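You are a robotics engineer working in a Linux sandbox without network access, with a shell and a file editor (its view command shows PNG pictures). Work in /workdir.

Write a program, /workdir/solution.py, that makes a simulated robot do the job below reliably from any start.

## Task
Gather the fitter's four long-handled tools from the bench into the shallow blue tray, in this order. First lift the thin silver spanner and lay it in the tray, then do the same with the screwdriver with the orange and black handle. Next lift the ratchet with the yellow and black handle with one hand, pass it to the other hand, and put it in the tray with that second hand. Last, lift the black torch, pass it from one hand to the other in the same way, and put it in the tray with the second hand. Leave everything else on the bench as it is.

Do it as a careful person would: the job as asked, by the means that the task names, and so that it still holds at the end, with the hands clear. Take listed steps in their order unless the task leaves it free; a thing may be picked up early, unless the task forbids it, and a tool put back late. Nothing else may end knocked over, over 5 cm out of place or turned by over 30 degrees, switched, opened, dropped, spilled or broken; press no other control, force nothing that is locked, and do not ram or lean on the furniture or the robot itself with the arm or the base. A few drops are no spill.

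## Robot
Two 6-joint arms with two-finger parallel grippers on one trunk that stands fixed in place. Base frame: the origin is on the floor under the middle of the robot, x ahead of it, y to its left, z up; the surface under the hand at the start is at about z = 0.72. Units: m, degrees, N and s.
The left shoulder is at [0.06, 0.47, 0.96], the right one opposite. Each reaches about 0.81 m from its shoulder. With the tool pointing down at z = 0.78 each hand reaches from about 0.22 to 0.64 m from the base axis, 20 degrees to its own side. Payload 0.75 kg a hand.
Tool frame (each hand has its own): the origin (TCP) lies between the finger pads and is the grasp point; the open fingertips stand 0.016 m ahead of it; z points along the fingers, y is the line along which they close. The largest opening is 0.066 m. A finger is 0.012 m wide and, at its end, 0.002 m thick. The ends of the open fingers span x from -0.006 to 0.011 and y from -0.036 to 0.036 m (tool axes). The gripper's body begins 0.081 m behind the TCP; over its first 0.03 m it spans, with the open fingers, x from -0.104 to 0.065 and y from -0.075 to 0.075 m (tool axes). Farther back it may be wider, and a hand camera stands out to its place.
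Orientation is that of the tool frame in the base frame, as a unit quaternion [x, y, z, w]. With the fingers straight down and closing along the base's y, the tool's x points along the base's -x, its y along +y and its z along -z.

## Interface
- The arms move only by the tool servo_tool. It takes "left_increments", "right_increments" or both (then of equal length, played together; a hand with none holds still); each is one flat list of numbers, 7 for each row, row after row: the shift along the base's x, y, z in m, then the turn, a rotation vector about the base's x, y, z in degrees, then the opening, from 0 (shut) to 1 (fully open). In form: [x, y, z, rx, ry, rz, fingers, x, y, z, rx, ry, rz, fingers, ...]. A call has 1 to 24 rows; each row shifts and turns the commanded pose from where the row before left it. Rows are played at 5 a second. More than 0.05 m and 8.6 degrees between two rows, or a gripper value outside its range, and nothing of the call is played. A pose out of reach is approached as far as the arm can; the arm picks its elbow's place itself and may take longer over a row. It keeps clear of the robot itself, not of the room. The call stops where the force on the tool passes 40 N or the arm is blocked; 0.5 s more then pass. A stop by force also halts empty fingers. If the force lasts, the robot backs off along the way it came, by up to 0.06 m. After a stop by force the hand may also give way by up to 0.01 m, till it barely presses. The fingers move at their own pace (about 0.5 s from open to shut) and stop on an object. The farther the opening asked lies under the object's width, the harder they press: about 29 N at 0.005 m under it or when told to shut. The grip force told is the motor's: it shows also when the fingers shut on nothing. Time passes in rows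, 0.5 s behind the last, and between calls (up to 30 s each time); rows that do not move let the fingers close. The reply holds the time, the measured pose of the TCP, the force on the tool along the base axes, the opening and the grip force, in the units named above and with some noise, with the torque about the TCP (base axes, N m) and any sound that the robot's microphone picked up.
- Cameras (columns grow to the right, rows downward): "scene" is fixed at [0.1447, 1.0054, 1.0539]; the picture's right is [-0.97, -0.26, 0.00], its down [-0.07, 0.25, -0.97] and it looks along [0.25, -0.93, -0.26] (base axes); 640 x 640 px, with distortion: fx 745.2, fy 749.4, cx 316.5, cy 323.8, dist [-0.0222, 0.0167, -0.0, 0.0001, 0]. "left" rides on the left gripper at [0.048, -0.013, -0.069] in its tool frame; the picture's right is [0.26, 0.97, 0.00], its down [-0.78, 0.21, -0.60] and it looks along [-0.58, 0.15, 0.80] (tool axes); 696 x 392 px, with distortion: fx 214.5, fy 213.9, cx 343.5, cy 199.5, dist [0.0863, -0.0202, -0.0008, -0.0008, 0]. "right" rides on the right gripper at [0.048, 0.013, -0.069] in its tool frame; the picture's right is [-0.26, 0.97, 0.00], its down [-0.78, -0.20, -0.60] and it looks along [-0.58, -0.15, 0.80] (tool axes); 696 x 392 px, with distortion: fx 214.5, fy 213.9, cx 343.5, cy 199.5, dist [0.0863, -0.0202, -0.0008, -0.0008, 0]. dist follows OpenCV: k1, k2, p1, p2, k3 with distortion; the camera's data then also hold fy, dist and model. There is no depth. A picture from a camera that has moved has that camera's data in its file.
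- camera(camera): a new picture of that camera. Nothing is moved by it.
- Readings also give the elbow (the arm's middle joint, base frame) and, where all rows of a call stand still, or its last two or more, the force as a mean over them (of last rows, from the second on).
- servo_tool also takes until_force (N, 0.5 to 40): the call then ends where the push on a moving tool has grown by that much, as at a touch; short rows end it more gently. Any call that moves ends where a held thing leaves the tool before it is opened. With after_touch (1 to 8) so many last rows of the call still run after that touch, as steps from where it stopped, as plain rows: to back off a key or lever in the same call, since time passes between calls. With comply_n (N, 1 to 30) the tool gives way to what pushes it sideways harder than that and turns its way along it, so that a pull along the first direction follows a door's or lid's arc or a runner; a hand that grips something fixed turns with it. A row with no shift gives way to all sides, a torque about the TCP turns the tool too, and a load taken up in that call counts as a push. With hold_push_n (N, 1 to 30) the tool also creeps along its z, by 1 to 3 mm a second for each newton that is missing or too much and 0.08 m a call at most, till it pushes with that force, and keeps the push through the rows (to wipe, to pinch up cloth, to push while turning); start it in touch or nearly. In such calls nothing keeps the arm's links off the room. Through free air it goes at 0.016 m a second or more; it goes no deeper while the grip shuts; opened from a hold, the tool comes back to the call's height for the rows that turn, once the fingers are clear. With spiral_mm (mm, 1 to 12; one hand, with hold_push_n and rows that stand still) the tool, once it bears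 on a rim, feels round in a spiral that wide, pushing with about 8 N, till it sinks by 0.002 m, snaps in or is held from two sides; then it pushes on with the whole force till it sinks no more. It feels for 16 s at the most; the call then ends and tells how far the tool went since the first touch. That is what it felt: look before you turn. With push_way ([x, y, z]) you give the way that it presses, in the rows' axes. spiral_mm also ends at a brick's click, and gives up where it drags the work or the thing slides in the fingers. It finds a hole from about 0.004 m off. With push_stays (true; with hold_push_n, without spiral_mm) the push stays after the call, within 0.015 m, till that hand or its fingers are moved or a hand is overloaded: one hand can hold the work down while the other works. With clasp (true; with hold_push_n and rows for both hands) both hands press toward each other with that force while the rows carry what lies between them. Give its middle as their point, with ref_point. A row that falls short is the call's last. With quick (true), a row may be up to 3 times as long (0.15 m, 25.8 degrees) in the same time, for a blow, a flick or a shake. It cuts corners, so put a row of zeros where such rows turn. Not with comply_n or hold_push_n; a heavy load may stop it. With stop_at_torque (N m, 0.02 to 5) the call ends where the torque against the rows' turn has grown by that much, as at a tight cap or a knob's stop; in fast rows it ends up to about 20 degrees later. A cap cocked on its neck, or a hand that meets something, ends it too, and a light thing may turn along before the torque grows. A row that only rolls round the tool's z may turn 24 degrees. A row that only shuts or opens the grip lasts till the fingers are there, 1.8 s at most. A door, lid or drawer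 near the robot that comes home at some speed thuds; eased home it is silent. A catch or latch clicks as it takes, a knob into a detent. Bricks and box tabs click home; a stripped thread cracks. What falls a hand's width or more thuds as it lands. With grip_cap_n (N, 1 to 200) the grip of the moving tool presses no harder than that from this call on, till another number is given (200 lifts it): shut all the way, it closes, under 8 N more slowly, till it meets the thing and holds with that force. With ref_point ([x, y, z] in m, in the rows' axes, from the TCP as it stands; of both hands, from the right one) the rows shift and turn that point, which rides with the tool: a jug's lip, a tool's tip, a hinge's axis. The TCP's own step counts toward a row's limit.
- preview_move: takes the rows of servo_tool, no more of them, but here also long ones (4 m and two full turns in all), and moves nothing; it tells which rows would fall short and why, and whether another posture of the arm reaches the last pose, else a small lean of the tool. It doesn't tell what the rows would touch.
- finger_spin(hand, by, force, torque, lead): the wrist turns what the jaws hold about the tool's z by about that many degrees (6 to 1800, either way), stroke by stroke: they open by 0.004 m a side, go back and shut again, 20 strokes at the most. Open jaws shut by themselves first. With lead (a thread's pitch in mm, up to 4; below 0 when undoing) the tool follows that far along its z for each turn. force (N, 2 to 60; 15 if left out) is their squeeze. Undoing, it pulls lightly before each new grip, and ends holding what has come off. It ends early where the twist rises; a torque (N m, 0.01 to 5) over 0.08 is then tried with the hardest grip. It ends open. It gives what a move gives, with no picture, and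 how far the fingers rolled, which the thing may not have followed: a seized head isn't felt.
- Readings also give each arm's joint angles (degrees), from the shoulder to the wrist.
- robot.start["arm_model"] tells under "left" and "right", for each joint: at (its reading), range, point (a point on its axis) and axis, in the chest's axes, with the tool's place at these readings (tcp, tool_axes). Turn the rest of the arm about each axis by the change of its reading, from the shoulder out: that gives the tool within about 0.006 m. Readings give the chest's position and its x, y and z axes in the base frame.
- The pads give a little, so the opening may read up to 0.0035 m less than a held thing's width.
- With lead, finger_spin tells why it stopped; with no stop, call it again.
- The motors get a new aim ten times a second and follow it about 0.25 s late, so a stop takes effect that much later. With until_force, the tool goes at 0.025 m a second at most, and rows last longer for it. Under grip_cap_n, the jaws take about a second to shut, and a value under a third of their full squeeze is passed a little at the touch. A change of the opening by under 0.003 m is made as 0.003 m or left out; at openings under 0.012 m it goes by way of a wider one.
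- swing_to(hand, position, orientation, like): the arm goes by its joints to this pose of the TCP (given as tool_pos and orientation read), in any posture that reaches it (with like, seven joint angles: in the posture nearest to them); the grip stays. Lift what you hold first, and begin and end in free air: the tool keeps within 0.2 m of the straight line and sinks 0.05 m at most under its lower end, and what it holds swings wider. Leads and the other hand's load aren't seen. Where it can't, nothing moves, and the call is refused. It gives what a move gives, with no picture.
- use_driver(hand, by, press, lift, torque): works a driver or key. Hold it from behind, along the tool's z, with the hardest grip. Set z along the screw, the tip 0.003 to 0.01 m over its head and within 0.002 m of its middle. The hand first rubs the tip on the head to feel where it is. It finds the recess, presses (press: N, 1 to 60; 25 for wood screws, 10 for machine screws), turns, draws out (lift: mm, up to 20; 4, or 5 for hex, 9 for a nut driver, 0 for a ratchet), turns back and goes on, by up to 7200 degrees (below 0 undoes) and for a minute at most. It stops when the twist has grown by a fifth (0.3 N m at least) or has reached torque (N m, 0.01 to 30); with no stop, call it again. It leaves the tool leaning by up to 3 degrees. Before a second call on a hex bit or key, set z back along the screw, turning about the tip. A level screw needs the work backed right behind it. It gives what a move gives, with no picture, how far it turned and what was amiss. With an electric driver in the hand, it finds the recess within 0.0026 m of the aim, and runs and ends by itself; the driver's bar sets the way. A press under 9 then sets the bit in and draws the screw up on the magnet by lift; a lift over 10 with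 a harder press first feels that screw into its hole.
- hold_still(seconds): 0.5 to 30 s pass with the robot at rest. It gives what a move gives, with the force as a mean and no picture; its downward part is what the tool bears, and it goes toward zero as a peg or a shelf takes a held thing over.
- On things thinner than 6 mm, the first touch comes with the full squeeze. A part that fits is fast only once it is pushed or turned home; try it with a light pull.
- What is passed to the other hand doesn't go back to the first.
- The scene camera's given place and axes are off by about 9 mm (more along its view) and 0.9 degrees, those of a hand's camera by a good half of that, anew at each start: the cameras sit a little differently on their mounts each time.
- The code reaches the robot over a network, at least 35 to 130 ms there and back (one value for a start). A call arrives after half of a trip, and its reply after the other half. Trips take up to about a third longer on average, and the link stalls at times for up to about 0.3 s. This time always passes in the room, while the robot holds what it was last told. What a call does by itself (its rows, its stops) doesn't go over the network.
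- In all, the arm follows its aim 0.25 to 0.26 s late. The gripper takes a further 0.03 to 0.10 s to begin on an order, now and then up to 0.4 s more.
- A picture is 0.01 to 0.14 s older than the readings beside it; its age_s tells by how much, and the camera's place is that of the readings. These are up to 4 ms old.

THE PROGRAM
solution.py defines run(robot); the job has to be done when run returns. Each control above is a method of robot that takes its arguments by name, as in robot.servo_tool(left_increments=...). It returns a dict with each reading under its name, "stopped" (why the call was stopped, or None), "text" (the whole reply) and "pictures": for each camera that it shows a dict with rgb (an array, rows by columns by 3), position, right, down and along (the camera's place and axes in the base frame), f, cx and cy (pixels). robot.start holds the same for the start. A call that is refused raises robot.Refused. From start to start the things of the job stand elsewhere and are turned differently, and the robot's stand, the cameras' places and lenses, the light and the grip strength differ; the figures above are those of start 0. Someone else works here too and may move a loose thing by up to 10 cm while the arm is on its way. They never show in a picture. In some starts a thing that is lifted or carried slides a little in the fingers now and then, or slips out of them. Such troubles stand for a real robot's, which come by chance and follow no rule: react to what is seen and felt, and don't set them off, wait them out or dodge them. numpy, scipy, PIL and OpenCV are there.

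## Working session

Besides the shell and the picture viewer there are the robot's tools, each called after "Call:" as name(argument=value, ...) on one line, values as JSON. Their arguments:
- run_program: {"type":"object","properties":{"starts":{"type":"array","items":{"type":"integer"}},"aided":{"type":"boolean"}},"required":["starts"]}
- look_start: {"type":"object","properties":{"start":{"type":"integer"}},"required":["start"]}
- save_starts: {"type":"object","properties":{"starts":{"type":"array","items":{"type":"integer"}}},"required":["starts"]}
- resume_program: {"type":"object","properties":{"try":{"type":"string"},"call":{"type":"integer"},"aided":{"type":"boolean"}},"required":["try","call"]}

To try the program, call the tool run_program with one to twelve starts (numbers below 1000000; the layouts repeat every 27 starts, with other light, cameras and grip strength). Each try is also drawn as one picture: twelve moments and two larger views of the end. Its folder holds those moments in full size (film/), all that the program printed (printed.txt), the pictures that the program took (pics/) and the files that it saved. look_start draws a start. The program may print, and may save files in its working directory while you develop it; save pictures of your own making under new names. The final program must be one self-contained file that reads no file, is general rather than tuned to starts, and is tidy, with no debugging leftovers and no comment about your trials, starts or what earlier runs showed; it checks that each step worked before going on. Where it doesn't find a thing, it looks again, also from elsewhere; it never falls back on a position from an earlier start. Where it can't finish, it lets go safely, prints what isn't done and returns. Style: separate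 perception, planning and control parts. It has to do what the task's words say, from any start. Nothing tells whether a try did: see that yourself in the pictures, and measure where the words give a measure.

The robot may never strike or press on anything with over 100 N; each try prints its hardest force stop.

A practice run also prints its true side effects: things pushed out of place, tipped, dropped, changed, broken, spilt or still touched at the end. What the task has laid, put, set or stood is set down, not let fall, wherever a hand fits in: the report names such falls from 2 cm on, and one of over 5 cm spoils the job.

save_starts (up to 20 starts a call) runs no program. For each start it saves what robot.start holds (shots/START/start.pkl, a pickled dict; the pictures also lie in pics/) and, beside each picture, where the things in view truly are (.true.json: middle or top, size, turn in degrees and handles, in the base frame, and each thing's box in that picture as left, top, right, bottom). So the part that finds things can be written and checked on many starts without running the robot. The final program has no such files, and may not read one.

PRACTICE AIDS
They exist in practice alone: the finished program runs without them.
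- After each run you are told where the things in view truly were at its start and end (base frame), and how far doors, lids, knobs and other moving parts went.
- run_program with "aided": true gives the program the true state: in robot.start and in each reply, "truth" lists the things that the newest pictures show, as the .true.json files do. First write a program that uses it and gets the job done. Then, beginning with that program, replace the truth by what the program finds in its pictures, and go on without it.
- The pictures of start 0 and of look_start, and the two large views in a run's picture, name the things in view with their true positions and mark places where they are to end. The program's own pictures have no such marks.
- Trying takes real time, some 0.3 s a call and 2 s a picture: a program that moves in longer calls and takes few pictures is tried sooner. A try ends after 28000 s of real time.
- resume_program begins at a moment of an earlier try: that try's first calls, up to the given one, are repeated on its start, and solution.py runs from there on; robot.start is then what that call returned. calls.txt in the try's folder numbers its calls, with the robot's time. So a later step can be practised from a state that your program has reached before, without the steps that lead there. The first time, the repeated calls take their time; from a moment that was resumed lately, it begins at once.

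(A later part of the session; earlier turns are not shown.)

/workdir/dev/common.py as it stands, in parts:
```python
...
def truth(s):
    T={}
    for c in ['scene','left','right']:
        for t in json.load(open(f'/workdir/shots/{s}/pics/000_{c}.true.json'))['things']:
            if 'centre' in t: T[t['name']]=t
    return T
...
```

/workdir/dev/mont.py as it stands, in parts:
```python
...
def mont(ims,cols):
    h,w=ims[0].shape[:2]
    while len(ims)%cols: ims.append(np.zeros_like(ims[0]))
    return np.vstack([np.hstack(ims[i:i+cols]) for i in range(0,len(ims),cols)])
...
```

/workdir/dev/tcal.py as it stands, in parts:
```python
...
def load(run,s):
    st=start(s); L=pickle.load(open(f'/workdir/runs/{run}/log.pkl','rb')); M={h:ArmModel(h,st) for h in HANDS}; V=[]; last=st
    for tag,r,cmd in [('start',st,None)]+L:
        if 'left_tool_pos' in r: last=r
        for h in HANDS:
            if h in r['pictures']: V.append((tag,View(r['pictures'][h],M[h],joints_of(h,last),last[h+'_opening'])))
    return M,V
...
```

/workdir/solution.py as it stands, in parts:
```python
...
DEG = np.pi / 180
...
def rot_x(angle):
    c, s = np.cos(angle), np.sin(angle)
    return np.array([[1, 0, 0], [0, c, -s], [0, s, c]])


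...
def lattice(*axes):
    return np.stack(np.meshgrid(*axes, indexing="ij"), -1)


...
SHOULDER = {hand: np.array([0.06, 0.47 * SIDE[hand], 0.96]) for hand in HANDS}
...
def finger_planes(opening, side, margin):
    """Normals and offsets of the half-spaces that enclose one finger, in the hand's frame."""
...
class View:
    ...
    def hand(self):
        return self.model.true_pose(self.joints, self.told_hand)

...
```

```bash
cd /workdir; cat src/20_shapes.py; cat src/30_perception.py
```

```text
# ======================================================================================
# Known shapes
# ======================================================================================

BENCH = 0.72
WORK_ZONE = ((0.14, 0.72), (-0.68, 0.82))
TRAY_HALF = np.array([0.13, 0.075])
TRAY_RIM, TRAY_FLOOR, TRAY_WALL, TRAY_CORNER = 0.022, 0.002, 0.003, 0.008
FULL_OPENING = 0.066
FINGERTIP = 0.016


@dataclass(frozen=True)
class Tool:
    """A long thing.  Its frame: x along it towards the working end, z up when it lies."""
    name: str
    outline: tuple      # (x, half width) along it
    bands: tuple        # (from x, to x, look)
    height: float       # of its axis above what it lies on, at x = 0
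    slope: float        # of its axis when it lies
    balance: float      # x at which one hand alone holds it best
    pass_grips: tuple   # x of the giving and of the taking hand; empty if it can't be passed
    must_pass: bool = False
    flat: bool = False

    def half_width(self, x):
        return np.interp(x, *zip(*self.outline))

    def half_height(self, x):
        width = self.half_width(x)
        if self.flat:
            return np.minimum(width, self.height)
        return np.minimum(width, self.height + self.slope * np.asarray(x))

    @property
    def half_length(self):
        return self.outline[-1][0]

    def lying(self, x, y, yaw, support=BENCH):
        return Pose([x, y, support + self.height], rot_z(yaw) @ rot_y(-self.slope))

    def spine(self, spacing=0.01):
        """Points along the axis, in the tool's frame."""
        x = np.linspace(-1, 1, int(2 * self.half_length / spacing) + 1) * self.half_length
        return np.c_[x, 0 * x, 0 * x]


SPANNER = Tool(
    "spanner",
    outline=((-0.087, 0.003), (-0.083, 0.009), (-0.076, 0.011), (-0.069, 0.009),
             (-0.062, 0.0066), (0.0, 0.006), (0.045, 0.0066), (0.06, 0.008), (0.066, 0.012),
             (0.074, 0.0146), (0.082, 0.013), (0.087, 0.008)),
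    bands=((-0.087, -0.03, "steel"), (-0.03, 0.03, "steel"), (0.03, 0.087, "steel")),
    height=0.004, slope=0.0, balance=0.003, pass_grips=(), flat=True)
SCREWDRIVER = Tool(
    "screwdriver",
    outline=((-0.102, 0.004), (-0.097, 0.011), (-0.088, 0.0155), (-0.078, 0.0165),
             (-0.05, 0.016), (-0.03, 0.014), (-0.02, 0.0128), (-0.005, 0.013), (0.001, 0.011),
             (0.002, 0.003), (0.095, 0.003), (0.102, 0.001)),
    bands=((-0.102, -0.086, "orange"), (-0.086, -0.022, "dark"), (-0.022, 0.001, "orange"),
           (0.002, 0.102, "steel")),
    height=0.0155, slope=0.0, balance=-0.04, pass_grips=(-0.07, -0.027))
RATCHET = Tool(
    "ratchet",
    outline=((-0.0995, 0.004), (-0.094, 0.011), (-0.083, 0.0148), (-0.05, 0.0142),
             (-0.035, 0.0133), (-0.017, 0.011), (0.005, 0.0113), (0.01, 0.009), (0.011, 0.0055),
             (0.05, 0.006), (0.068, 0.008), (0.075, 0.013), (0.084, 0.016), (0.094, 0.012),
             (0.0995, 0.004)),
    bands=((-0.0995, -0.08, "yellow"), (-0.08, -0.015, "dark"), (-0.015, 0.01, "yellow"),
           (0.011, 0.0995, "steel")),
    height=0.012, slope=0.0, balance=-0.005, pass_grips=(-0.045, -0.002), must_pass=True)
TORCH = Tool(
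    "torch",
    outline=((-0.0835, 0.013), (-0.08, 0.0142), (0.02, 0.0142), (0.043, 0.022),
             (0.0835, 0.022)),
    bands=((-0.0835, -0.03, "dark"), (-0.03, 0.025, "dark"), (0.025, 0.0835, "dark")),
    height=0.0193, slope=0.06, balance=-0.005, pass_grips=(0.003, -0.04), must_pass=True)
TOOLS = (SPANNER, SCREWDRIVER, RATCHET, TORCH)


def finger_planes(opening, side, margin):
    """Normals and offsets of the half-spaces that enclose one finger, in the hand's frame."""
    inner = opening / 2
    planes = np.array([
        (0, -side, 0, -inner), (0, side, 0, inner + 0.03), (0, 0, 1, FINGERTIP),
        (0, 0, -1, 0.09), (1, 0, 0, 0.033), (-1, 0, 0, 0.029),
        (1, 0, 0.42, 0.0075 + 0.42 * FINGERTIP), (-1, 0, 0.42, 0.003 + 0.42 * FINGERTIP),
        (0, side, 0.45, inner + 0.002 + 0.45 * FINGERTIP)])
    return planes[:, :3], planes[:, 3] + margin


def fingertip_edges(opening, side):
    """The three outline edges of a fingertip that its hand's camera sees, as rows of points."""
    inner = side * (opening / 2 + 0.0005)
    back = np.linspace(0.002, 0.016, 8)[:, None]
    near, far = np.array([0.0078, inner, FINGERTIP]), np.array([-0.003, inner, FINGERTIP])
    return (near + [0, side * 0.001, 0] + back * [0.21, side * 0.44, -1],
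            near + (far - near) * np.linspace(0.2, 0.8, 8)[:, None],
            far + back * [-0.19, 0, -1])


def tray_distance(points, inset=0.0):
    """Signed distance of points (in the tray's frame) from its outline; inside is negative."""
    beyond = np.abs(points[..., :2]) - (TRAY_HALF - inset - TRAY_CORNER)
    return (np.linalg.norm(np.maximum(beyond, 0), axis=-1) + np.minimum(beyond.max(-1), 0)
            - TRAY_CORNER)
# ======================================================================================
# Perception
# ======================================================================================

class ArmModel:
    """How one arm and its camera truly stand, given what their readings say."""

    def __init__(self, hand, start):
        self.hand = hand
        told = start["arm_model"][hand]
        chest = Pose(start["chest position"], np.transpose(start["chest axes"]))
        tcp = chest @ Pose(told["tcp"], np.transpose(told["tool_axes"]))
        self.told_mount = tcp.inv() @ camera_pose(start["pictures"][hand])
        self.mount = self.told_mount
        self.offsets = np.zeros(6)
        self.white = None

    def true_pose(self, joints, told):
        return forward(self.hand, joints + self.offsets) @ forward(self.hand, joints).inv() @ told

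    def told_pose(self, true):
        joints = inverse(self.hand, true)
        return forward(self.hand, joints - self.offsets) @ forward(self.hand, joints).inv() @ true


def camera_pose(picture):
    u, _, v = np.linalg.svd(np.transpose([picture["right"], picture["down"], picture["along"]]))
    return Pose(picture["position"], u @ v)


@dataclass(frozen=True)
class Lens:
    focal: tuple
    centre: tuple
    distortion: tuple
    size: tuple

    @classmethod
    def of(cls, picture):
        return cls((picture["f"], picture.get("fy", picture["f"])), (picture["cx"], picture["cy"]),
                   tuple(picture.get("dist", np.zeros(5))), picture["rgb"].shape[1::-1])

    def project(self, points):
        """Pixels of points given in the camera's frame; far off the picture if out of view."""
        flat = points[..., :2] / np.maximum(points[..., 2:], 1e-4)
        x, y = flat[..., 0], flat[..., 1]
        r2 = np.minimum(x * x + y * y, 3.2)
        k1, k2, p1, p2, k3 = self.distortion
        radial = 1 + r2 * (k1 + r2 * (k2 + r2 * k3))
        flat = np.clip(flat, -4, 4)
        x, y = flat[..., 0], flat[..., 1]
        bent = np.stack([x * radial + 2 * p1 * x * y + p2 * (r2 + 2 * x * x),
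                         y * radial + 2 * p2 * x * y + p1 * (r2 + 2 * y * y)], -1)
        return np.where(points[..., 2:] > 1e-3, bent * self.focal + self.centre, -1000.0)

    def rays(self, pixels):
        (fx, fy), (cx, cy) = self.focal, self.centre
        flat = cv2.undistortPointsIter(
            np.array(pixels, float).reshape(-1, 1, 2),
            np.array([[fx, 0, cx], [0, fy, cy], [0, 0, 1]]), np.array(self.distortion),
            None, None, (cv2.TERM_CRITERIA_COUNT, 12, 0)).reshape(np.shape(pixels))
        return np.concatenate([flat, np.ones_like(flat[..., :1])], -1)

    @cached_property
    def all_rays(self):
        pixels = lattice(np.arange(self.size[1]), np.arange(self.size[0]))[..., ::-1]
        return self.rays(pixels).astype(np.float32)


@lru_cache(maxsize=None)
def shared(lens):
    """One object for equal lenses, so that their rays are worked out once."""
    return lens


def sample(image, pixels, outside=np.nan):
    """Bilinear values of an image at an array of pixels."""
    flat = pixels.reshape(-1, 2).astype(np.float32)
    padded = np.pad(flat, ((0, -len(flat) % 1024), (0, 0))).reshape(-1, 1024, 2)
    values = cv2.remap(image, padded, None, cv2.INTER_LINEAR, borderValue=float(outside))
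    return values.ravel()[:len(flat)].reshape(pixels.shape[:-1])


def blur(image, sigma):
    return cv2.GaussianBlur(image, (0, 0), sigma)


def grow(mask, radius):
    disc = cv2.getStructuringElement(cv2.MORPH_ELLIPSE, (2 * radius + 1,) * 2)
    return cv2.dilate(mask.astype(np.uint8), disc) > 0


def in_work_zone(points):
    (x0, x1), (y0, y1) = WORK_ZONE
    x, y = points[..., 0], points[..., 1]
    return (x > x0) & (x < x1) & (y > y0) & (y < y1)


class View:
    """One picture of a hand's camera, with where it was taken from."""

    def __init__(self, picture, model, joints, opening):
        self.rgb = picture["rgb"]
        self.lens = shared(Lens.of(picture))
        self.model, self.joints, self.opening = model, joints, opening
        self.told_hand = camera_pose(picture) @ model.told_mount.inv()
        self.covered = np.zeros(self.rgb.shape[:2], bool)

    @property
    def hand(self):
        return self.model.true_pose(self.joints, self.told_hand)

    @property
    def camera(self):
        return self.hand @ self.model.mount

    def pixels(self, points):
        return self.lens.project(self.camera.local(points))

    def ground(self, height):
        """Where each pixel's ray meets the level plane at this height."""
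        camera = self.camera
        rays = self.lens.all_rays @ camera.R.T.astype(np.float32)
        return camera.p + rays * ((height - camera.p[2]) / np.minimum(rays[..., 2:], -1e-3))

    def cover(self, centres, radii):
        """Marks balls (such as the parts of a held tool) as hiding what lies behind them."""
        rays = unit(self.lens.all_rays[::2, ::2])
        mask = np.zeros(rays.shape[:2], bool)
        for centre, radius in zip(self.camera.local(centres), radii):
            distance = np.linalg.norm(centre)
            limit = np.sqrt(max(1 - (radius / distance)**2, 0))
            mask |= rays @ (centre / distance).astype(np.float32) > limit
        self.covered |= cv2.resize(mask.astype(np.uint8), self.lens.size) > 0

    @cached_property
    def fingers(self):
        mount = self.model.mount
        rays = self.lens.all_rays[::2, ::2] @ mount.R.T.astype(np.float32)
        mask = np.zeros(rays.shape[:2], bool)
        for side in (-1, 1):
            normals, offsets = finger_planes(self.opening, side, margin=0.001)
            rate = rays @ normals.T.astype(np.float32)
            reach = (offsets - normals @ mount.p) / np.where(rate == 0, 1e-9, rate)
            enter = np.where(rate < 0, reach, 0).max(-1)
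            mask |= enter < np.where(rate >= 0, reach, np.inf).min(-1)
        return grow(cv2.resize(mask.astype(np.uint8), self.lens.size), 2)

    @cached_property
    def colour(self):
        """The picture scaled so that the grey bench is about (1, 1, 1)."""
        smooth = blur(self.rgb.astype(np.float32), 0.8)
        if self.model.white is None:
            pixels = smooth[in_work_zone(self.ground(BENCH)) & ~self.fingers]
            plain = np.ptp(pixels, axis=1) < 0.25 * pixels.max(1)
            self.model.white = np.median(pixels[plain] if plain.sum() > 500 else pixels, axis=0)
        return smooth / self.model.white + 0.02

    @cached_property
    def looks(self):
        """For each kind of surface, how much each pixel looks like it (0 to 1)."""
        red, green, blue = cv2.split(self.colour)
        bright = np.maximum(np.maximum(red, green), blue)
        warm = ramp((red - blue) / (red + blue + 0.15), 0.1, 0.32)
        hue = (red - green) / np.maximum(red - blue, 0.05)
        tray = (ramp((blue - green) / (blue + green + 0.1), 0.07, 0.17)
                * ramp((green - red) / np.maximum(blue - green, 0.02), 1.0, 0.65))
        log = np.log(bright + 0.1)
        edges = blur(cv2.magnitude(cv2.Sobel(log, -1, 1, 0), cv2.Sobel(log, -1, 0, 1)) / 8, 1.0)
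        grain = np.percentile(edges[~self.fingers], 30)
        edges = np.maximum(edges - 1.5 * grain, 0)
        return {"warm": warm, "blue": tray,
                "yellow": warm * ramp(hue, 0.5, 0.35), "orange": warm * ramp(hue, 0.42, 0.58),
                "dark": ramp(log, 0.2, -1.1) * (1 - warm) * (1 - tray),
                "steel": edges / (edges + np.float32(0.02)) * (1 - warm)}

    def look(self, kind):
        """One of the looks, with NaN where the fingers or a held tool are in the way."""
        return np.where(self.fingers | self.covered, np.float32("nan"), self.looks[kind])


# ---- Searching the bench from above -----------------------------------------------------

def mosaic(views, kind, points):
    """A look at these points, averaged over the views (nearer ones count more)."""
    total, weight = np.zeros(points.shape[:-1]), np.zeros(points.shape[:-1])
    for view in views:
        values = sample(view.look(kind), view.pixels(points))
        nearness = np.isfinite(values) / ((points - view.camera.p)**2).sum(-1)**2
        total += np.nan_to_num(values) * nearness
        weight += nearness
    return np.where(weight > 0, total / np.maximum(weight, 1e-9), np.nan).astype(np.float32)


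def sweep(maps, template, cell, yaws):
    """Best correlation and its yaw at each cell.  The template: {kind: (points, weights)}."""
    radius = int(max(np.linalg.norm(p, axis=1).max() for p, _ in template.values()) / cell) + 2
    shape = next(iter(maps.values())).shape
    best, best_yaw = np.full(shape, -np.inf), np.zeros(shape)
    for yaw in yaws:
        score = 0
        for kind, (points, weights) in template.items():
            kernel = np.zeros((2 * radius + 1,) * 2, np.float32)
            index = np.rint(points @ rot_z(yaw)[:2, :2].T / cell).astype(int) + radius
            np.add.at(kernel, tuple(index.T), weights)
            score = score + cv2.filter2D(maps[kind], -1, kernel, borderType=cv2.BORDER_CONSTANT)
        best_yaw[score > best] = yaw
        best = np.maximum(best, score)
    return best, best_yaw


def level_grid(zone, cell, height):
    (x0, x1), (y0, y1) = zone
    return lattice(np.arange(x0, x1, cell), np.arange(y0, y1, cell), [height])[:, :, 0]


# ---- The tray -----------------------------------------------------------------------------

def search_tray(views):
    """The tray's rough pose, or None if too little blue is seen."""
    cell = 0.005
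    grid = level_grid(WORK_ZONE, cell, BENCH + TRAY_RIM / 2)
    blue = mosaic(views, "blue", grid)
    inside = lattice(*(np.arange(-h + cell / 4, h, cell / 2) for h in TRAY_HALF)).reshape(-1, 2)
    template = {"blue": (inside, np.full(len(inside), 1 / len(inside)))}
    score, yaw = sweep({"blue": np.nan_to_num(1.3 * blue - 0.3)}, template, cell,
                       np.arange(0, 180, 5) * DEG)
    best = np.unravel_index(score.argmax(), score.shape)
    return Pose([*grid[best][:2], BENCH], rot_z(yaw[best])) if score[best] > 0.12 else None


def tray_outline(view, tray):
    """Rays (in the camera's frame) to the outer edge of the blue that lies near the tray."""
    near = tray_distance(tray.local(view.ground(BENCH + TRAY_RIM / 2))) < 0.06
    hidden = view.fingers | view.covered
    mask = ((view.looks["blue"] > 0.5) & near & ~hidden).astype(np.uint8)
    mask = cv2.morphologyEx(mask, cv2.MORPH_OPEN, np.ones((3, 3), np.uint8))
    contours = [c[:, 0] for c in cv2.findContours(mask, cv2.RETR_EXTERNAL, cv2.CHAIN_APPROX_NONE)[0]
                if cv2.contourArea(c) > 120]
    if not contours:
        return np.zeros((0, 3))
    pixels = np.concatenate(contours)
    straight = (view.lens.rays(pixels)[:, :2] * view.lens.focal).astype(np.float32)
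    hull = cv2.convexHull(straight)
    outer = np.array([cv2.pointPolygonTest(hull, (float(x), float(y)), True) < 2.5
                      for x, y in straight])
    blocked = grow(np.pad((hidden | ~near)[1:-1, 1:-1], 1, constant_values=True), 4)
    pixels = pixels[outer & ~blocked[pixels[:, 1], pixels[:, 0]]]
    if len(pixels) < 10:
        return np.zeros((0, 3))
    smooth = blur(mask.astype(np.float32), 2)
    normals = -unit(np.stack([cv2.Sobel(smooth, -1, *order)[pixels[:, 1], pixels[:, 0]]
                              for order in ((1, 0), (0, 1))], -1))
    steps = np.linspace(-3, 3, 25)
    blueness = view.colour[..., 2] - view.colour[..., :2].mean(-1)
    profile = sample(blueness, pixels[:, None] + steps[:, None] * normals[:, None], 0)
    fall = np.maximum(profile[:, :-2] - profile[:, 2:], 0)**3 + 1e-12
    offset = fall @ steps[1:-1] / fall.sum(1)
    return view.lens.rays(pixels + offset[:, None] * normals)


def outline_misfit(rays, camera, tray, focal):
    """By how many pixels rays miss the outline of the tray (rim or foot, whichever shows)."""
    seen_from = tray.inv() @ camera
    rays = rays @ seen_from.R.T
    misses = []
    for height, inset in ((TRAY_RIM, 0.0), (0.0, 0.002)):
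        depth = (height - seen_from.p[2]) / np.minimum(rays[:, 2], -0.02)
        misses.append(tray_distance(seen_from.p + depth[:, None] * rays, inset) * focal / depth)
    return np.minimum(*misses)


def robust_fit(misfit, prior):
    """Least squares that sheds outliers step by step; prior holds each unknown's spread."""
    x, weights = np.zeros(len(prior)), 1.0
    for scale in (20, 5, 2, 1, 0.7):
        fit = optimize.least_squares(
            lambda x: np.r_[misfit(x) * weights / max(scale / 2, 1), x / prior], x,
            x_scale=prior, max_nfev=8)
        x = fit.x
        weights = 1 / (1 + (misfit(x) / (2 * scale))**2)
    jacobian = fit.jac[:-len(prior)]
    return x, jacobian.T @ jacobian, np.abs(misfit(x)) < 1.5


def fit_tray(views, tray):
    """The tray's pose refined from its outline, or None if the outline doesn't settle it."""
    seen = [(tray_outline(view, tray), view.camera, view.lens.focal[0]) for view in views]
    if sum(len(rays) for rays, _, _ in seen) < 80:
        return None

    def placed(x):
        return tray.nudged(np.array([x[0], x[1], 0, 0, 0, x[2]]))

    def misfit(x):
        return np.concatenate([outline_misfit(rays, camera, placed(x), focal) / 2
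                               for rays, camera, focal in seen])

    x, _, good = robust_fit(misfit, np.array([0.02, 0.02, 0.2]))
    return placed(x) if good.mean() > 0.5 else None


def tray_sighting(view, tray):
    """The camera's pose in the tray's frame and its weight matrix, or None."""
    rays, camera = tray_outline(view, tray), view.camera
    if len(rays) < 150:
        return None
    x, information, good = robust_fit(
        lambda x: outline_misfit(rays, camera.nudged(x), tray, view.lens.focal[0]),
        np.array([0.03] * 3 + [0.1] * 3))
    if good.mean() < 0.7:
        return None
    play = np.diag([0.001] * 3 + [0.25 * DEG] * 3)**2
    covariance = np.linalg.inv(information / 4 + np.eye(6)) + play
    return tray.inv() @ camera.nudged(x), np.linalg.cholesky(np.linalg.inv(covariance)).T


# ---- Calibration --------------------------------------------------------------------------

def locate_fingertips(views):
    """Moves the camera's mount so that the fingertips appear where these views show them.

    The views share one opening.  Returns how well the outline matched (0 to 1).
    """
    model, lens = views[0].model, views[0].lens
    brightest = np.max([blur(view.rgb.max(2).astype(np.float32), 0.7) for view in views], axis=0)
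    log = np.log(brightest + 8)
    edges = np.array([fingertip_edges(views[0].opening, side) for side in (-1, 1)])

    def contrast(shifts, width):
        pixels = lens.project((edges - model.told_mount.p - shifts[:, None, None, None])
                              @ model.told_mount.R)
        normals = unit(pixels[..., -1:, :] - pixels[..., :1, :])[..., ::-1] * [1, -1]
        outward = pixels.mean(-2, keepdims=True) - pixels.mean((-2, -3), keepdims=True)
        normals *= np.sign((normals * outward).sum(-1, keepdims=True))
        step = sample(log, pixels + width * normals, 0) - sample(log, pixels - width * normals, 0)
        return np.tanh(step).mean((1, 2, 3))

    shift = np.zeros(3)
    for span, width in ((0.014, 5.0), (0.005, 2.5), (0.002, 1.2), (0.0008, 1.0)):
        shifts = shift + lattice(*[np.linspace(-span, span, 13)] * 3).reshape(-1, 3)
        scores = contrast(shifts, width)
        shift = shifts[np.argsort(scores)[-8:]].mean(0)
    model.mount = model.told_mount.shifted(shift)
    for view in views:
        view.__dict__.pop("fingers", None)
    return contrast(shift[None], 3.0)[0]


def calibrate(models, sightings, tray):
    """Fits joint offsets and camera tilts to (view, pose in the tray, weight) sightings.

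    Returns the tray's pose and each sighting's misfit in standard deviations.
    """
    spread_of_arm = np.r_[np.array([1.2, 0.9, 0.9, 2.2, 2.2, 2.2, 0.4, 0.4, 0.4]) * DEG,
                          0.0007, 0.0004, 0.0012]
    spread = np.r_[spread_of_arm, spread_of_arm, 0.05, 0.05, 0.2]
    mounts = {hand: models[hand].mount for hand in HANDS}
    tips = Pose([0.002, 0, FINGERTIP])

    def settle(x):
        for hand, own in zip(HANDS, (x[:12], x[12:24])):
            models[hand].offsets = own[:6]
            models[hand].mount = tips @ Pose(own[9:], rotation(own[6:9])) @ tips.inv() @ mounts[hand]
        return tray.nudged(np.array([x[24], x[25], 0, 0, 0, x[26]]))

    def misfits(x):
        placed = settle(x)
        return np.array([weight @ view.camera.step_to(placed @ seen)
                         for view, seen, weight in sightings])

    x = np.zeros(len(spread))
    for loss in ("linear", "soft_l1"):
        x = optimize.least_squares(lambda x: np.r_[misfits(x).ravel(), x / spread], x,
                                   x_scale=spread, loss=loss, f_scale=2.5, max_nfev=12).x
    errors = np.sqrt((misfits(x)**2).mean(1))
    return settle(x), errors
```

```bash
cd /workdir; cat dev/common.py dev/tcal.py dev/probe_lib.py dev/geo.py dev/mont.py; ls shots/0 shots/0/pics; cat shots/0/pics/*left*.true.json | head -c 3000; ls runs/005_start0 runs/006_start9
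```

```text
import json,pickle,numpy as np,cv2
def truth(s):
    T={}
    for c in ['scene','left','right']:
        for t in json.load(open(f'/workdir/shots/{s}/pics/000_{c}.true.json'))['things']:
            if 'centre' in t: T[t['name']]=t
    return T
def start(s): return pickle.load(open(f'/workdir/shots/{s}/start.pkl','rb'))
import sys,time,pickle; sys.path.insert(0,'/workdir')
from solution import *
from common import start,truth
np.set_printoptions(linewidth=200,suppress=True,precision=2)
def load(run,s):
    st=start(s); L=pickle.load(open(f'/workdir/runs/{run}/log.pkl','rb')); M={h:ArmModel(h,st) for h in HANDS}; V=[]; last=st
    for tag,r,cmd in [('start',st,None)]+L:
        if 'left_tool_pos' in r: last=r
        for h in HANDS:
            if h in r['pictures']: V.append((tag,View(r['pictures'][h],M[h],joints_of(h,last),last[h+'_opening'])))
    return M,V
def cal(run,s,show=True):
    M,V=load(run,s); T=truth(s)['work tray']; t=time.time()
    for h in HANDS:
        vs=[v for tag,v in V if v.model.hand==h and v.opening>.065 and tag in('start','open')]
        q=locate_fingertips(vs); show and print(h,'tips',round(q,2),(M[h].mount.p-M[h].told_mount.p)*1000,end=' ')
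        for v in [v for tag,v in V if v.model.hand==h and tag=='g'][:1]:
            m=M[h].mount; q=locate_fingertips([v]); show and print('half',(M[h].mount.p-M[h].told_mount.p)*1000,end=' '); M[h].mount=m
    vs=[v for tag,v in V if tag in('cal','rep')]
    tray=search_tray(vs[:6]+vs[-6:])
    S=[(v,)+o for v in vs for o in [tray_sighting(v,tray)] if o]
    tray2,err=calibrate(M,S,tray)
    if show: print('\n',run,len(S),len(vs),tray.p,tray2.p*1000,round(tray2.yaw/DEG,1),T['centre'],T['yaw'],np.sort(err)[[len(err)//2,-3,-1]],round(time.time()-t,1)); print([M[h].offsets/DEG for h in HANDS])
    return M,V,tray2
if __name__=='__main__':
    for run,s in [('005_start0',0),('005_start8',8),('005_start19',19),('006_start9',9),('006_start13',13)]: cal(run,s)
import numpy as np, pickle, time, cv2
from scipy.spatial.transform import Rotation as Ro
DOWN=np.diag([-1.,1,-1])
def rz(a): return Ro.from_euler('z',a,degrees=True).as_matrix()
def rx(a): return Ro.from_euler('x',a,degrees=True).as_matrix()
def ry(a): return Ro.from_euler('y',a,degrees=True).as_matrix()
class B:
    def __init__(s,robot):
        s.r=robot; s.verbose=False; s.last=robot.start; s.log=[]; s.g={'left':1.,'right':1.}
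        s.cmd={h:s.pose(h) for h in s.g}
    def pose(s,h): return np.array(s.last[h+'_tool_pos']),Ro.from_quat(s.last[h+'_orientation']).as_matrix()
    def rec(s,tag,r):
        if 'left_tool_pos' in r: s.last=r
        s.log.append((tag,dict(r),{h:(s.cmd[h][0].copy(),s.cmd[h][1].copy()) for h in s.cmd})); return r
    def go(s,tg,step=0.04,tag='go',**kw):
        n=1
        for h,(p,R) in tg.items():
            p0,R0=s.cmd[h]; n=max(n,np.ceil(np.linalg.norm(p-p0)/step),np.ceil(np.degrees(Ro.from_matrix(R@R0.T).magnitude())/8))
        n=int(n); row={h:list((np.array(p)-s.cmd[h][0])/n)+list(np.degrees(Ro.from_matrix(R@s.cmd[h][1].T).as_rotvec())/n)+[s.g[h]] for h,(p,R) in tg.items()}
        for h,(p,R) in tg.items(): s.cmd[h]=(np.array(p,float),R)
        while n>0:
            k=min(n,24); n-=k
            r=s.rec(tag,s.r.servo_tool(**{h+'_increments':[float(v) for v in row[h]]*k for h in row},**kw))
        for h in tg:
            p,R=s.pose(h); (s.verbose or r['stopped']) and print(tag,h,'t',r['time'],'err',((p-s.cmd[h][0])*1000).round(1),np.degrees(Ro.from_matrix(R@s.cmd[h][1].T).as_rotvec()).round(1),'F',r[h+'_force'],'op',r[h+'_opening'],r['stopped'])
        return r
    def cam(s,c,tag='cam'): return s.rec(tag,s.r.camera(camera=c))
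    def save(s): pickle.dump(s.log,open('log.pkl','wb'))
def things(r): return {t['name']:t for t in r['truth'] if 'centre' in t}
import numpy as np,cv2,pickle
from scipy.spatial.transform import Rotation as Ro
def camR(pic): 
    R=np.array([pic['right'],pic['down'],pic['along']]).T
    u,_,v=np.linalg.svd(R); return u@v
def proj(P,pic,dr=np.zeros(3),dp=np.zeros(3)):
    R=Ro.from_rotvec(dr).as_matrix()@camR(pic)
    q=(P-pic['position']-dp)@R; x=q[...,:2]/np.maximum(q[...,2:],1e-3); r2=np.minimum((x**2).sum(-1,keepdims=True),3.5); k=pic['dist']
    x=x*(1+k[0]*r2+k[1]*r2**2); return x*[pic['f'],pic['fy']]+[pic['cx'],pic['cy']]
def things(r): return {t['name']:t for t in r['truth'] if 'centre' in t}
import cv2,numpy as np,sys
def mont(ims,cols):
    h,w=ims[0].shape[:2]
    while len(ims)%cols: ims.append(np.zeros_like(ims[0]))
    return np.vstack([np.hstack(ims[i:i+cols]) for i in range(0,len(ims),cols)])
if __name__=='__main__':
    for k in range(3):
        ims=[]
        for s in range(k*9,k*9+9):
            im=cv2.imread(f'shots/{s}/pics/000_scene.png')[140:]
            cv2.putText(im,str(s),(5,25),0,0.9,(0,255,255),2)
            ims.append(im)
        cv2.imwrite(f'dev/m_scene{k}.png',mont(ims,3))
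shots/0:
pics
start.pkl

shots/0/pics:
000_left.json
000_left.png
000_left.true.json
000_right.json
000_right.png
000_right.true.json
000_scene.json
000_scene.png
000_scene.true.json
{"time_s": 0.0, "things": [{"name": "spanner", "centre": [0.32, -0.409, 0.724], "size": [0.174, 0.03, 0.009], "yaw": 111.0, "tilt": 1, "foot_top_z": [0.718, 0.729], "handles": [[0.32, -0.408, 0.724]]}, {"name": "work tray", "top": [0.369, -0.113, 0.722], "size": [0.23, 0.12], "yaw": 51.0}, {"name": "cross screwdriver", "centre": [0.466, 0.277, 0.735], "size": [0.204, 0.034, 0.031], "yaw": -156.0, "tilt": 0, "foot_top_z": [0.72, 0.751], "handles": [[0.517, 0.3, 0.735]], "box": [311, 0, 348, 158]}, {"name": "ratchet", "centre": [0.49, 0.113, 0.736], "size": [0.199, 0.034, 0.032], "yaw": -14.0, "tilt": 0, "foot_top_z": [0.72, 0.752], "handles": [[0.439, 0.126, 0.732]], "box": [178, -5, 235, 133]}, {"name": "work tray", "centre": [0.369, -0.113, 0.731], "size": [0.26, 0.15, 0.022], "yaw": 51.0, "tilt": 0, "foot_top_z": [0.72, 0.742], "box": [-4, -8, 87, 35]}, {"name": "torch", "centre": [0.464, 0.488, 0.742], "size": [0.167, 0.044, 0.044], "yaw": 80.0, "tilt": 0, "foot_top_z": [0.72, 0.764], "handles": [[0.461, 0.465, 0.738]], "box": [410, 92, 521, 164]}, {"name": "rubber stamp", "centre": [0.622, 0.34, 0.759], "size": [0.062, 0.032, 0.078], "yaw": -80.0, "tilt": 0, "foot_top_z": [0.72, 0.798], "handles": [[0.622, 0.34, 0.781]], "box": [326, 177, 359, 212]}, {"name": "cleaner spray bottle trigger", "centre": [0.596, -0.283, 0.9], "handles": [[0.593, -0.277, 0.895]], "moves": "turns", "axis": [-0.87, -0.5, 0.0], "pivot": [0.599, -0.287, 0.923], "now": -0.0, "shut_open": [0.0, 20.0]}, {"name": "metal sleeve", "centre": [0.652, 0.22, 0.755], "size": [0.04, 0.039, 0.07], "yaw": -90.0, "tilt": 0, "foot_top_z":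 [0.72, 0.79], "box": [255, 173, 289, 212]}, {"name": "grooved bush", "centre": [0.65, 0.11, 0.756], "size": [0.052, 0.051, 0.072], "yaw": -90.0, "tilt": 0, "foot_top_z": [0.72, 0.792]}, {"name": "cleaner spray bottle", "centre": [0.612, -0.31, 0.832], "size": [0.099, 0.052, 0.225], "yaw": -60.0, "tilt": 0, "foot_top_z": [0.72, 0.945]}, {"name": "red-taped reject bush", "centre": [0.63, -0.01, 0.756], "size": [0.052, 0.051, 0.072], "yaw": -90.0, "tilt": 0, "foot_top_z": [0.72, 0.792], "box": [90, 120, 150, 136]}, {"name": "right bench drawer", "centre": [0.395, -0.207, 0.594], "handles": [[0.23, -0.207, 0.61]], "moves": "slides", "axis": [-1.0, 0.0, 0.0], "now": 0.0, "shut_open": [0.0, 0.34]}, {"name": "left bench drawer", "centre": [0.395, 0.387, 0.594], "handles": [[0.23, 0.387, 0.61]], "moves": "slides", "axis": [-1.0, 0.0, 0.0], "now": 0.0, "shut_open": [0.0, 0.34]}, {"name": "marker pen", "centre": [0.705, 0.55, 0.729], "size": [0.135, 0.02, 0.018], "yaw": -96.0, "tilt": 0, "foot_top_z": [0.72, 0.738], "box": [393, 226, 414, 239]}]}runs/005_start0:
calls.txt
film
film.png
log.pkl
pics
printed.txt
solution.py

runs/006_start9:
calls.txt
film
film.png
log.pkl
pics
printed.txt
solution.py
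```

View /workdir/start0/pics/000_scene.png

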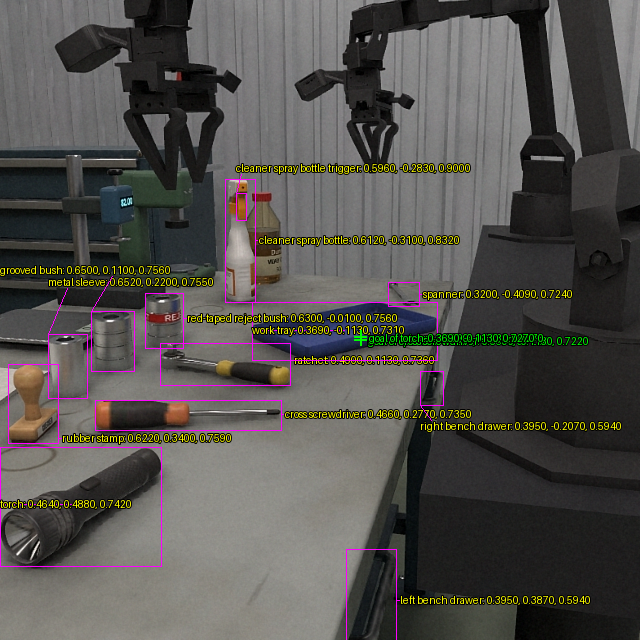

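```bash
cd /workdir/dev; cat > show.py <<'E'
import sys; from tcal import *; from mont import mont
M,V=load('005_start0',0)
print([(i,t,v.model.hand[0]) for i,(t,v) in enumerate(V)])
ims=[v.rgb[...,::-1].copy() for t,v in V if t.startswith('near')]
cv2.imwrite('a.png',mont(ims[:8],2))
E
python3 show.py; sed -n 1,200p ../runs/005_start0/solution.py | tail -50
```

```text
[(0, 'start', 'l'), (1, 'start', 'r'), (2, 'open', 'r'), (3, 'open', 'l'), (4, 'g', 'r'), (5, 'g', 'l'), (6, 'g', 'r'), (7, 'g', 'l'), (8, 'g', 'r'), (9, 'g', 'l'), (10, 'cal', 'l'), (11, 'cal', 'r'), (12, 'cal', 'l'), (13, 'cal', 'r'), (14, 'cal', 'l'), (15, 'cal', 'r'), (16, 'cal', 'l'), (17, 'cal', 'r'), (18, 'cal', 'l'), (19, 'cal', 'r'), (20, 'cal', 'l'), (21, 'cal', 'r'), (22, 'cal', 'l'), (23, 'cal', 'r'), (24, 'cal', 'l'), (25, 'cal', 'r'), (26, 'cal', 'l'), (27, 'cal', 'r'), (28, 'cal', 'l'), (29, 'cal', 'r'), (30, 'cal', 'l'), (31, 'cal', 'r'), (32, 'cal', 'l'), (33, 'cal', 'r'), (34, 'cal', 'l'), (35, 'cal', 'r'), (36, 'cal', 'l'), (37, 'cal', 'r'), (38, 'cal', 'l'), (39, 'cal', 'r'), (40, 'near spanner', 'r'), (41, 'near spanner', 'r'), (42, 'near spanner', 'r'), (43, 'near spanner', 'r'), (44, 'near cross screwdriver', 'l'), (45, 'near cross screwdriver', 'l'), (46, 'near cross screwdriver', 'l'), (47, 'near cross screwdriver', 'l'), (48, 'near ratchet', 'l'), (49, 'near ratchet', 'l'), (50, 'near ratchet', 'l'), (51, 'near ratchet', 'l'), (52, 'near torch', 'l'), (53, 'near torch', 'l'), (54, 'near torch', 'l'), (55, 'near torch', 'l')]
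DOWN=np.diag([-1.,1,-1])
def rz(a): return Ro.from_euler('z',a,degrees=True).as_matrix()
def rx(a): return Ro.from_euler('x',a,degrees=True).as_matrix()
def ry(a): return Ro.from_euler('y',a,degrees=True).as_matrix()
class B:
    def __init__(s,robot):
        s.r=robot; s.verbose=False; s.last=robot.start; s.log=[]; s.g={'left':1.,'right':1.}
        s.cmd={h:s.pose(h) for h in s.g}
    def pose(s,h): return np.array(s.last[h+'_tool_pos']),Ro.from_quat(s.last[h+'_orientation']).as_matrix()
    def rec(s,tag,r):
        if 'left_tool_pos' in r: s.last=r
        s.log.append((tag,dict(r),{h:(s.cmd[h][0].copy(),s.cmd[h][1].copy()) for h in s.cmd})); return r
    def go(s,tg,step=0.04,tag='go',**kw):
        n=1
        for h,(p,R) in tg.items():
            p0,R0=s.cmd[h]; n=max(n,np.ceil(np.linalg.norm(p-p0)/step),np.ceil(np.degrees(Ro.from_matrix(R@R0.T).magnitude())/8))
        n=int(n); row={h:list((np.array(p)-s.cmd[h][0])/n)+list(np.degrees(Ro.from_matrix(R@s.cmd[h][1].T).as_rotvec())/n)+[s.g[h]] for h,(p,R) in tg.items()}
        for h,(p,R) in tg.items(): s.cmd[h]=(np.array(p,float),R)
        while n>0:
            k=min(n,24); n-=k
            r=s.rec(tag,s.r.servo_tool(**{h+'_increments':[float(v) for v in row[h]]*k for h in row},**kw))
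        for h in tg:
            p,R=s.pose(h); (s.verbose or r['stopped']) and print(tag,h,'t',r['time'],'err',((p-s.cmd[h][0])*1000).round(1),np.degrees(Ro.from_matrix(R@s.cmd[h][1].T).as_rotvec()).round(1),'F',r[h+'_force'],'op',r[h+'_opening'],r['stopped'])
        return r
    def cam(s,c,tag='cam'): return s.rec(tag,s.r.camera(camera=c))
    def save(s): pickle.dump(s.log,open('log.pkl','wb'))
def things(r): return {t['name']:t for t in r['truth'] if 'centre' in t}
def run(robot):
    b=B(robot); T=things(robot.start); rng=np.random.default_rng(1)
    b.go({'right':([0.30,-0.3,1.0],DOWN),'left':([0.3,0.3,1.0],DOWN)})
    b.cam('right','open');b.cam('left','open')
    for g in (0.5,0.15,0.0):
        b.g={'left':g,'right':g}
        b.go(dict(b.cmd)); b.go(dict(b.cmd)); b.cam('right','g');b.cam('left','g')
    def both(p,R,tag):
        M=np.diag([1,-1,1.])
        b.go({'left':(p,R@DOWN),'right':(M@p,M@R@M@DOWN)}); b.cam('left',tag); b.cam('right',tag)
    for p,R in [([.3,.3,1.08],rz(-15)),([.42,.3,1.08],rz(-15)),([.42,.15,1.05],rz(-30)),([.3,.15,1.0],rz(-60)),([.3,.3,1.0],rz(-90)),([.33,.15,.92],rz(-60)),
                ([.36,.15,.9],rz(-10)),([.36,.15,.97],rz(30)),([.38,.3,1.0],ry(20)),([.3,.4,1.03],ry(-10)@rz(-50)),([.33,.13,.95],rx(-30)),([.33,.1,.92],rx(-60)),([.33,.1,.92],rx(-80)),([.33,.12,.95],rx(-40)),([.3,.3,1.0],rz(-15))]:
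        both(np.array(p),R,'cal')
    b.g={'left':1.,'right':1.}
    for n,h in [('spanner','right'),('cross screwdriver','left'),('ratchet','left'),('torch','left')]:
        t=T[n]; c=np.array(t['centre']); y=(t['yaw']+90)%180-90
        for yy,back,z in [(y,0.1,0.9),(y,0.0,0.83),(y,0.0,0.785),(y+(90 if y<0 else -90),0.015,0.83)]:
            R=rz(yy)@DOWN; p=c*[1,1,0]+[0,0,z]
            p=p+R[:,0]*(-0.01 if back==0.1 else -back)
            b.go({h:(p,R)}); b.cam(h,'near '+n)
        b.go({h:(p*[1,1,0]+[0,0,.9],R)})
        b.go({h:([0.3,0.3 if h=='left' else -0.3,0.95],DOWN)})
    b.save()
```

View /workdir/dev/a.png

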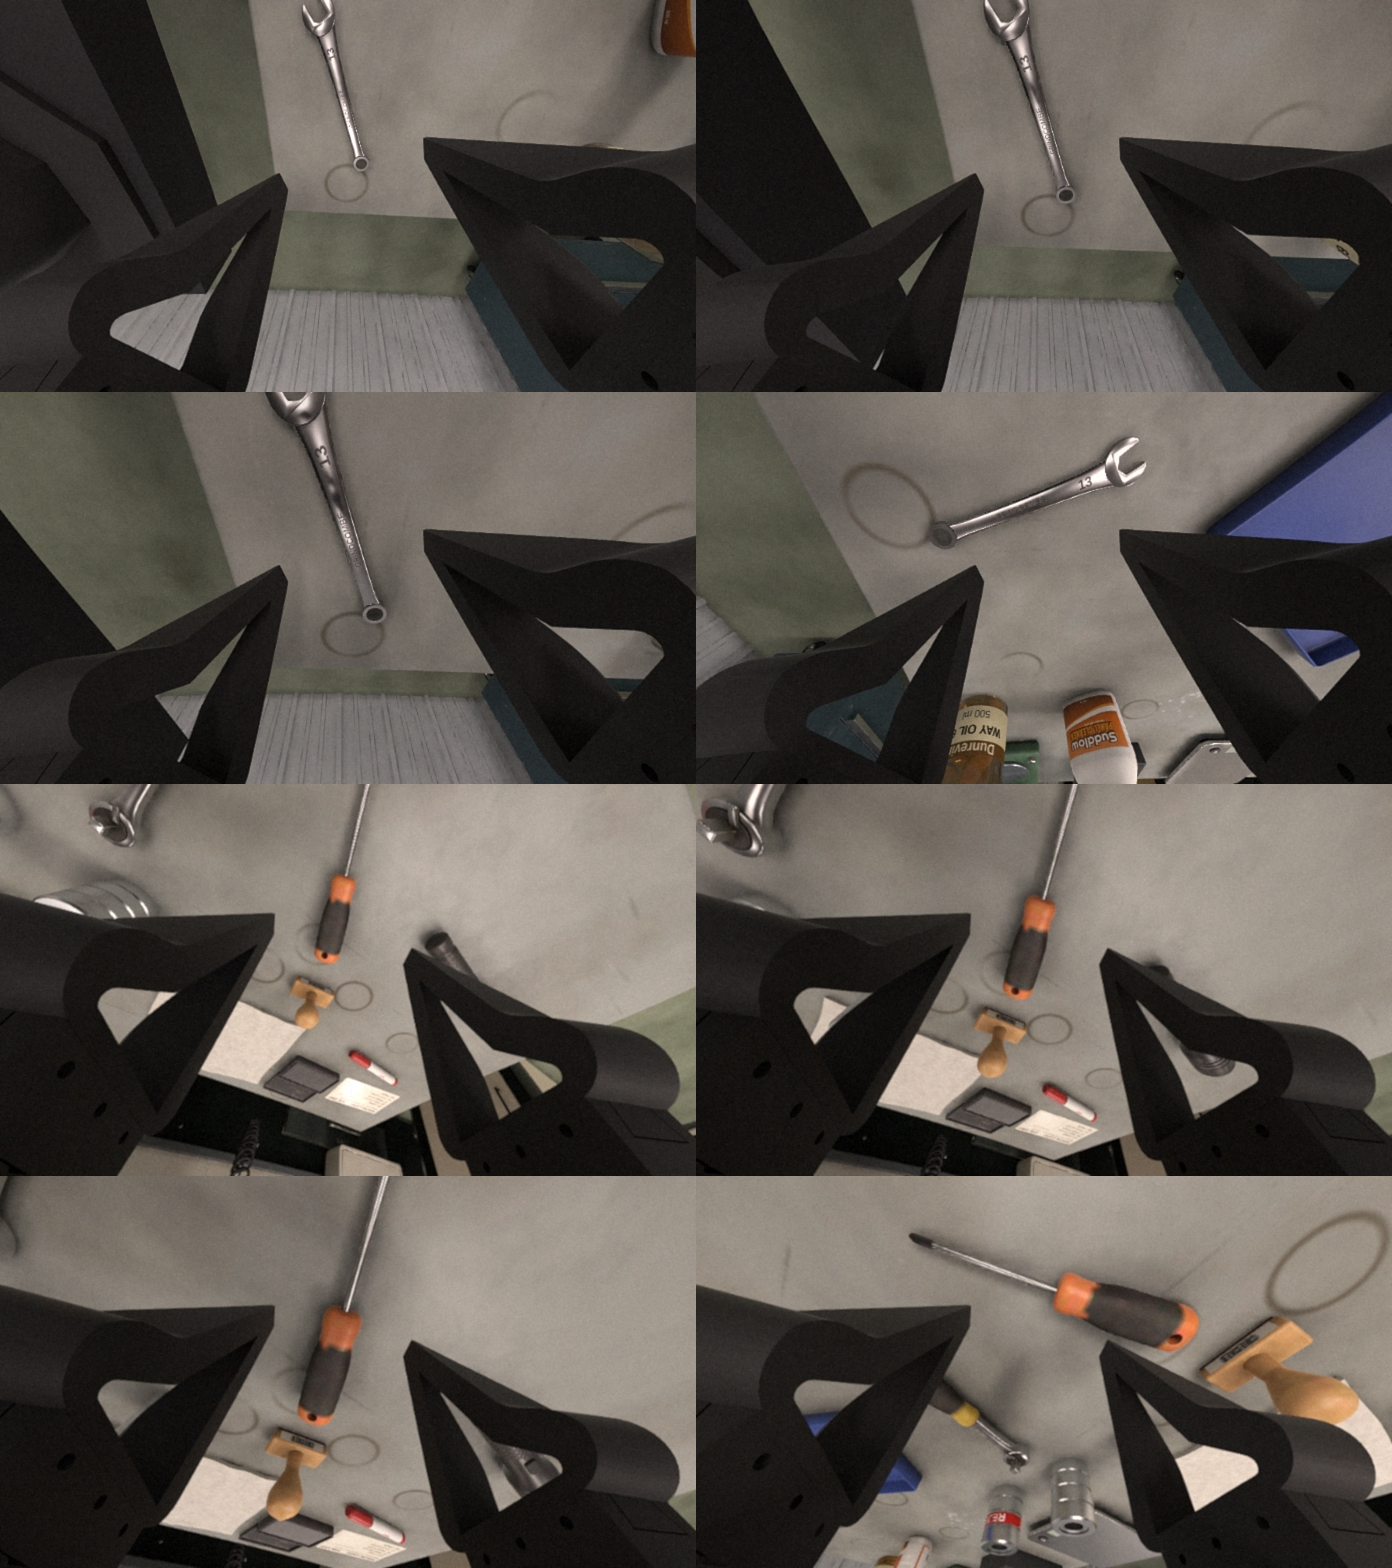

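```bash
cd /workdir/dev; cat > clear.py <<'E'
import sys; sys.path.insert(0,'/workdir')
from solution import *
from common import truth
from scipy.spatial import cKDTree
G=lattice(np.arange(-.035,.035,.0015),np.arange(-.07,.07,.0015),np.arange(-.08,.0161,.0015)).reshape(-1,3)
def pts(o):
    m=np.zeros(len(G),bool)
    for s in(-1,1):
        n,f=finger_planes(o,s,0.0003); m|=(G@n.T<=f).all(1)
    return G[m]
A=pts(.026); T=cKDTree(A)
for ang in (130,140,150,160,170,180):
    out=[]
    for o in (.06,.05,.04,.026):
        B=pts(o)@rot_x(ang*DEG).T+[.042,0,0]
        out.append(T.query(B)[0].min()*1000)
    print(ang,np.round(out,1))
for s in range(27):
    t=truth(s); c=np.array(t['work tray']['centre']); y=t['work tray']['yaw']
    d=c[:2]-SHOULDER['right'][:2]; dl=c[:2]-SHOULDER['left'][:2]
    print(s,c[:2],y,'R',round(np.hypot(*d),2),'rel',round((y-np.arctan2(d[1],d[0])/DEG+90)%180-90),'L',round(np.hypot(*dl),2),'rel',round((y-np.arctan2(dl[1],dl[0])/DEG+90)%180-90),
      {n[:4]:(t[n]['centre'][:2]) for n in t if 'bottle' in n and 'trigger' not in n}, t['spanner']['centre'][:2] if 'spanner' in t else None)
E
python3 clear.py
```

```text
130 [2.6 4.  4.7 6.6]
140 [6.5 6.6 7.8 9.1]
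150 [ 9.1  9.7 10.7 10.9]
160 [11.8 12.1 13.  13.2]
170 [14.2 14.5 14.5 14.9]
180 [16.6 16.6 16.6 16.6]
0 [ 0.369 -0.113] 51.0 R 0.47 rel 2 L 0.66 rel -67 {'clea': [0.612, -0.31]} [0.32, -0.409]
1 [ 0.395 -0.136] 158.0 R 0.47 rel -67 L 0.69 rel 39 {'clea': [0.608, -0.31], 'oil ': [0.618, -0.48], 'way ': [0.618, -0.48]} [0.438, -0.379]
2 [ 0.409 -0.168] -1.0 R 0.46 rel -42 L 0.73 rel 60 {'clea': [0.57, -0.34]} [0.368, -0.442]
3 [ 0.347 -0.151] 3.0 R 0.43 rel -45 L 0.68 rel 68 {'clea': [0.479, -0.31], 'way ': [0.489, -0.48]} [0.254, -0.433]
4 [ 0.365 -0.263] 13.0 R 0.37 rel -21 L 0.79 rel 80 {'clea': [0.57, -0.412], 'oil ': [0.58, -0.581], 'way ': [0.58, -0.581]} [0.38, -0.471]
5 [ 0.297 -0.077] 87.0 R 0.46 rel 28 L 0.6 rel -26 {'clea': [0.57, -0.256]} [0.451, -0.226]
6 [ 0.322 -0.053] 109.0 R 0.49 rel 51 L 0.58 rel -8 {'clea': [0.52, -0.221]} [0.352, -0.295]
7 [ 0.301 -0.062] -14.0 R 0.47 rel -73 L 0.58 rel 52 {'clea': [0.52, -0.205]} [0.291, -0.347]
8 [ 0.339 -0.111] -1.0 R 0.45 rel -53 L 0.64 rel 63 {'clea': [0.57, -0.302]} [0.384, -0.458]
9 [0.37  0.049] -161.0 R 0.6 rel -40 L 0.52 rel 73 {'clea': [0.57, -0.132]} [0.395, -0.287]
10 [ 0.332 -0.17 ] -106.0 R 0.4 rel 26 L 0.7 rel -39 {'clea': [0.52, -0.275], 'oil ': [0.53, -0.445], 'way ': [0.53, -0.445]} [0.355, -0.425]
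11 [ 0.358 -0.038] 159.0 R 0.52 rel -76 L 0.59 rel 39 {'clea': [0.52, -0.224]} [0.345, -0.309]
12 [ 0.372 -0.019] 179.0 R 0.55 rel -56 L 0.58 rel 56 {'clea': [0.52, -0.235]} [0.311, -0.256]
13 [ 0.358 -0.001] 177.0 R 0.56 rel -61 L 0.56 rel 55 {'clea': [0.617, -0.26]} [0.292, -0.258]
14 [ 0.314 -0.166] 111.0 R 0.4 rel 61 L 0.68 rel -1 {'clea': [0.536, -0.31], 'oil ': [0.546, -0.48]} [0.418, -0.45]
15 [ 0.3   -0.207] 25.0 R 0.36 rel -23 L 0.72 rel -85 {'clea': [0.52, -0.361], 'way ': [0.53, -0.531]} [0.324, -0.478]
16 [0.346 0.024] -146.0 R 0.57 rel -26 L 0.53 rel -89 {'clea': [0.57, -0.182]} [0.405, -0.291]
17 [ 0.37  -0.028] 114.0 R 0.54 rel 59 L 0.59 rel -8 {'clea': [0.62, -0.204]} [0.464, -0.32]
18 [ 0.325 -0.089] 180.0 R 0.46 rel -55 L 0.62 rel 65 {'clea': [0.52, -0.19], 'oil ': [0.53, -0.359], 'way ': [0.53, -0.359]} [0.341, -0.318]
19 [ 0.411 -0.144] -107.0 R 0.48 rel 30 L 0.71 rel -47 {} [0.43, -0.332]
20 [0.444 0.014] -179.0 R 0.62 rel -51 L 0.6 rel 51 {} [0.492, -0.35]
21 [ 0.356 -0.125] -161.0 R 0.45 rel -30 L 0.66 rel 83 {'clea': [0.598, -0.31]} [0.452, -0.457]
22 [ 0.295 -0.057] 175.0 R 0.48 rel -65 L 0.58 rel 61 {} [0.306, -0.404]
23 [ 0.396 -0.168] 26.0 R 0.45 rel -16 L 0.72 rel 88 {'clea': [0.523, -0.36], 'oil ': [0.532, -0.53], 'way ': [0.532, -0.53]} [0.34, -0.486]
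24 [0.466 0.122] 135.0 R 0.72 rel 79 L 0.53 rel -4 {'clea': [0.62, -0.156]} [0.307, -0.188]
25 [0.33  0.085] 116.0 R 0.62 rel 52 L 0.47 rel -9 {'clea': [0.57, -0.137], 'oil ': [0.58, -0.306]} [0.405, -0.268]
26 [ 0.449 -0.166] -90.0 R 0.49 rel 52 L 0.75 rel -31 {'clea': [0.62, -0.326], 'oil ': [0.63, -0.496], 'way ': [0.63, -0.496]} [0.476, -0.45]
```

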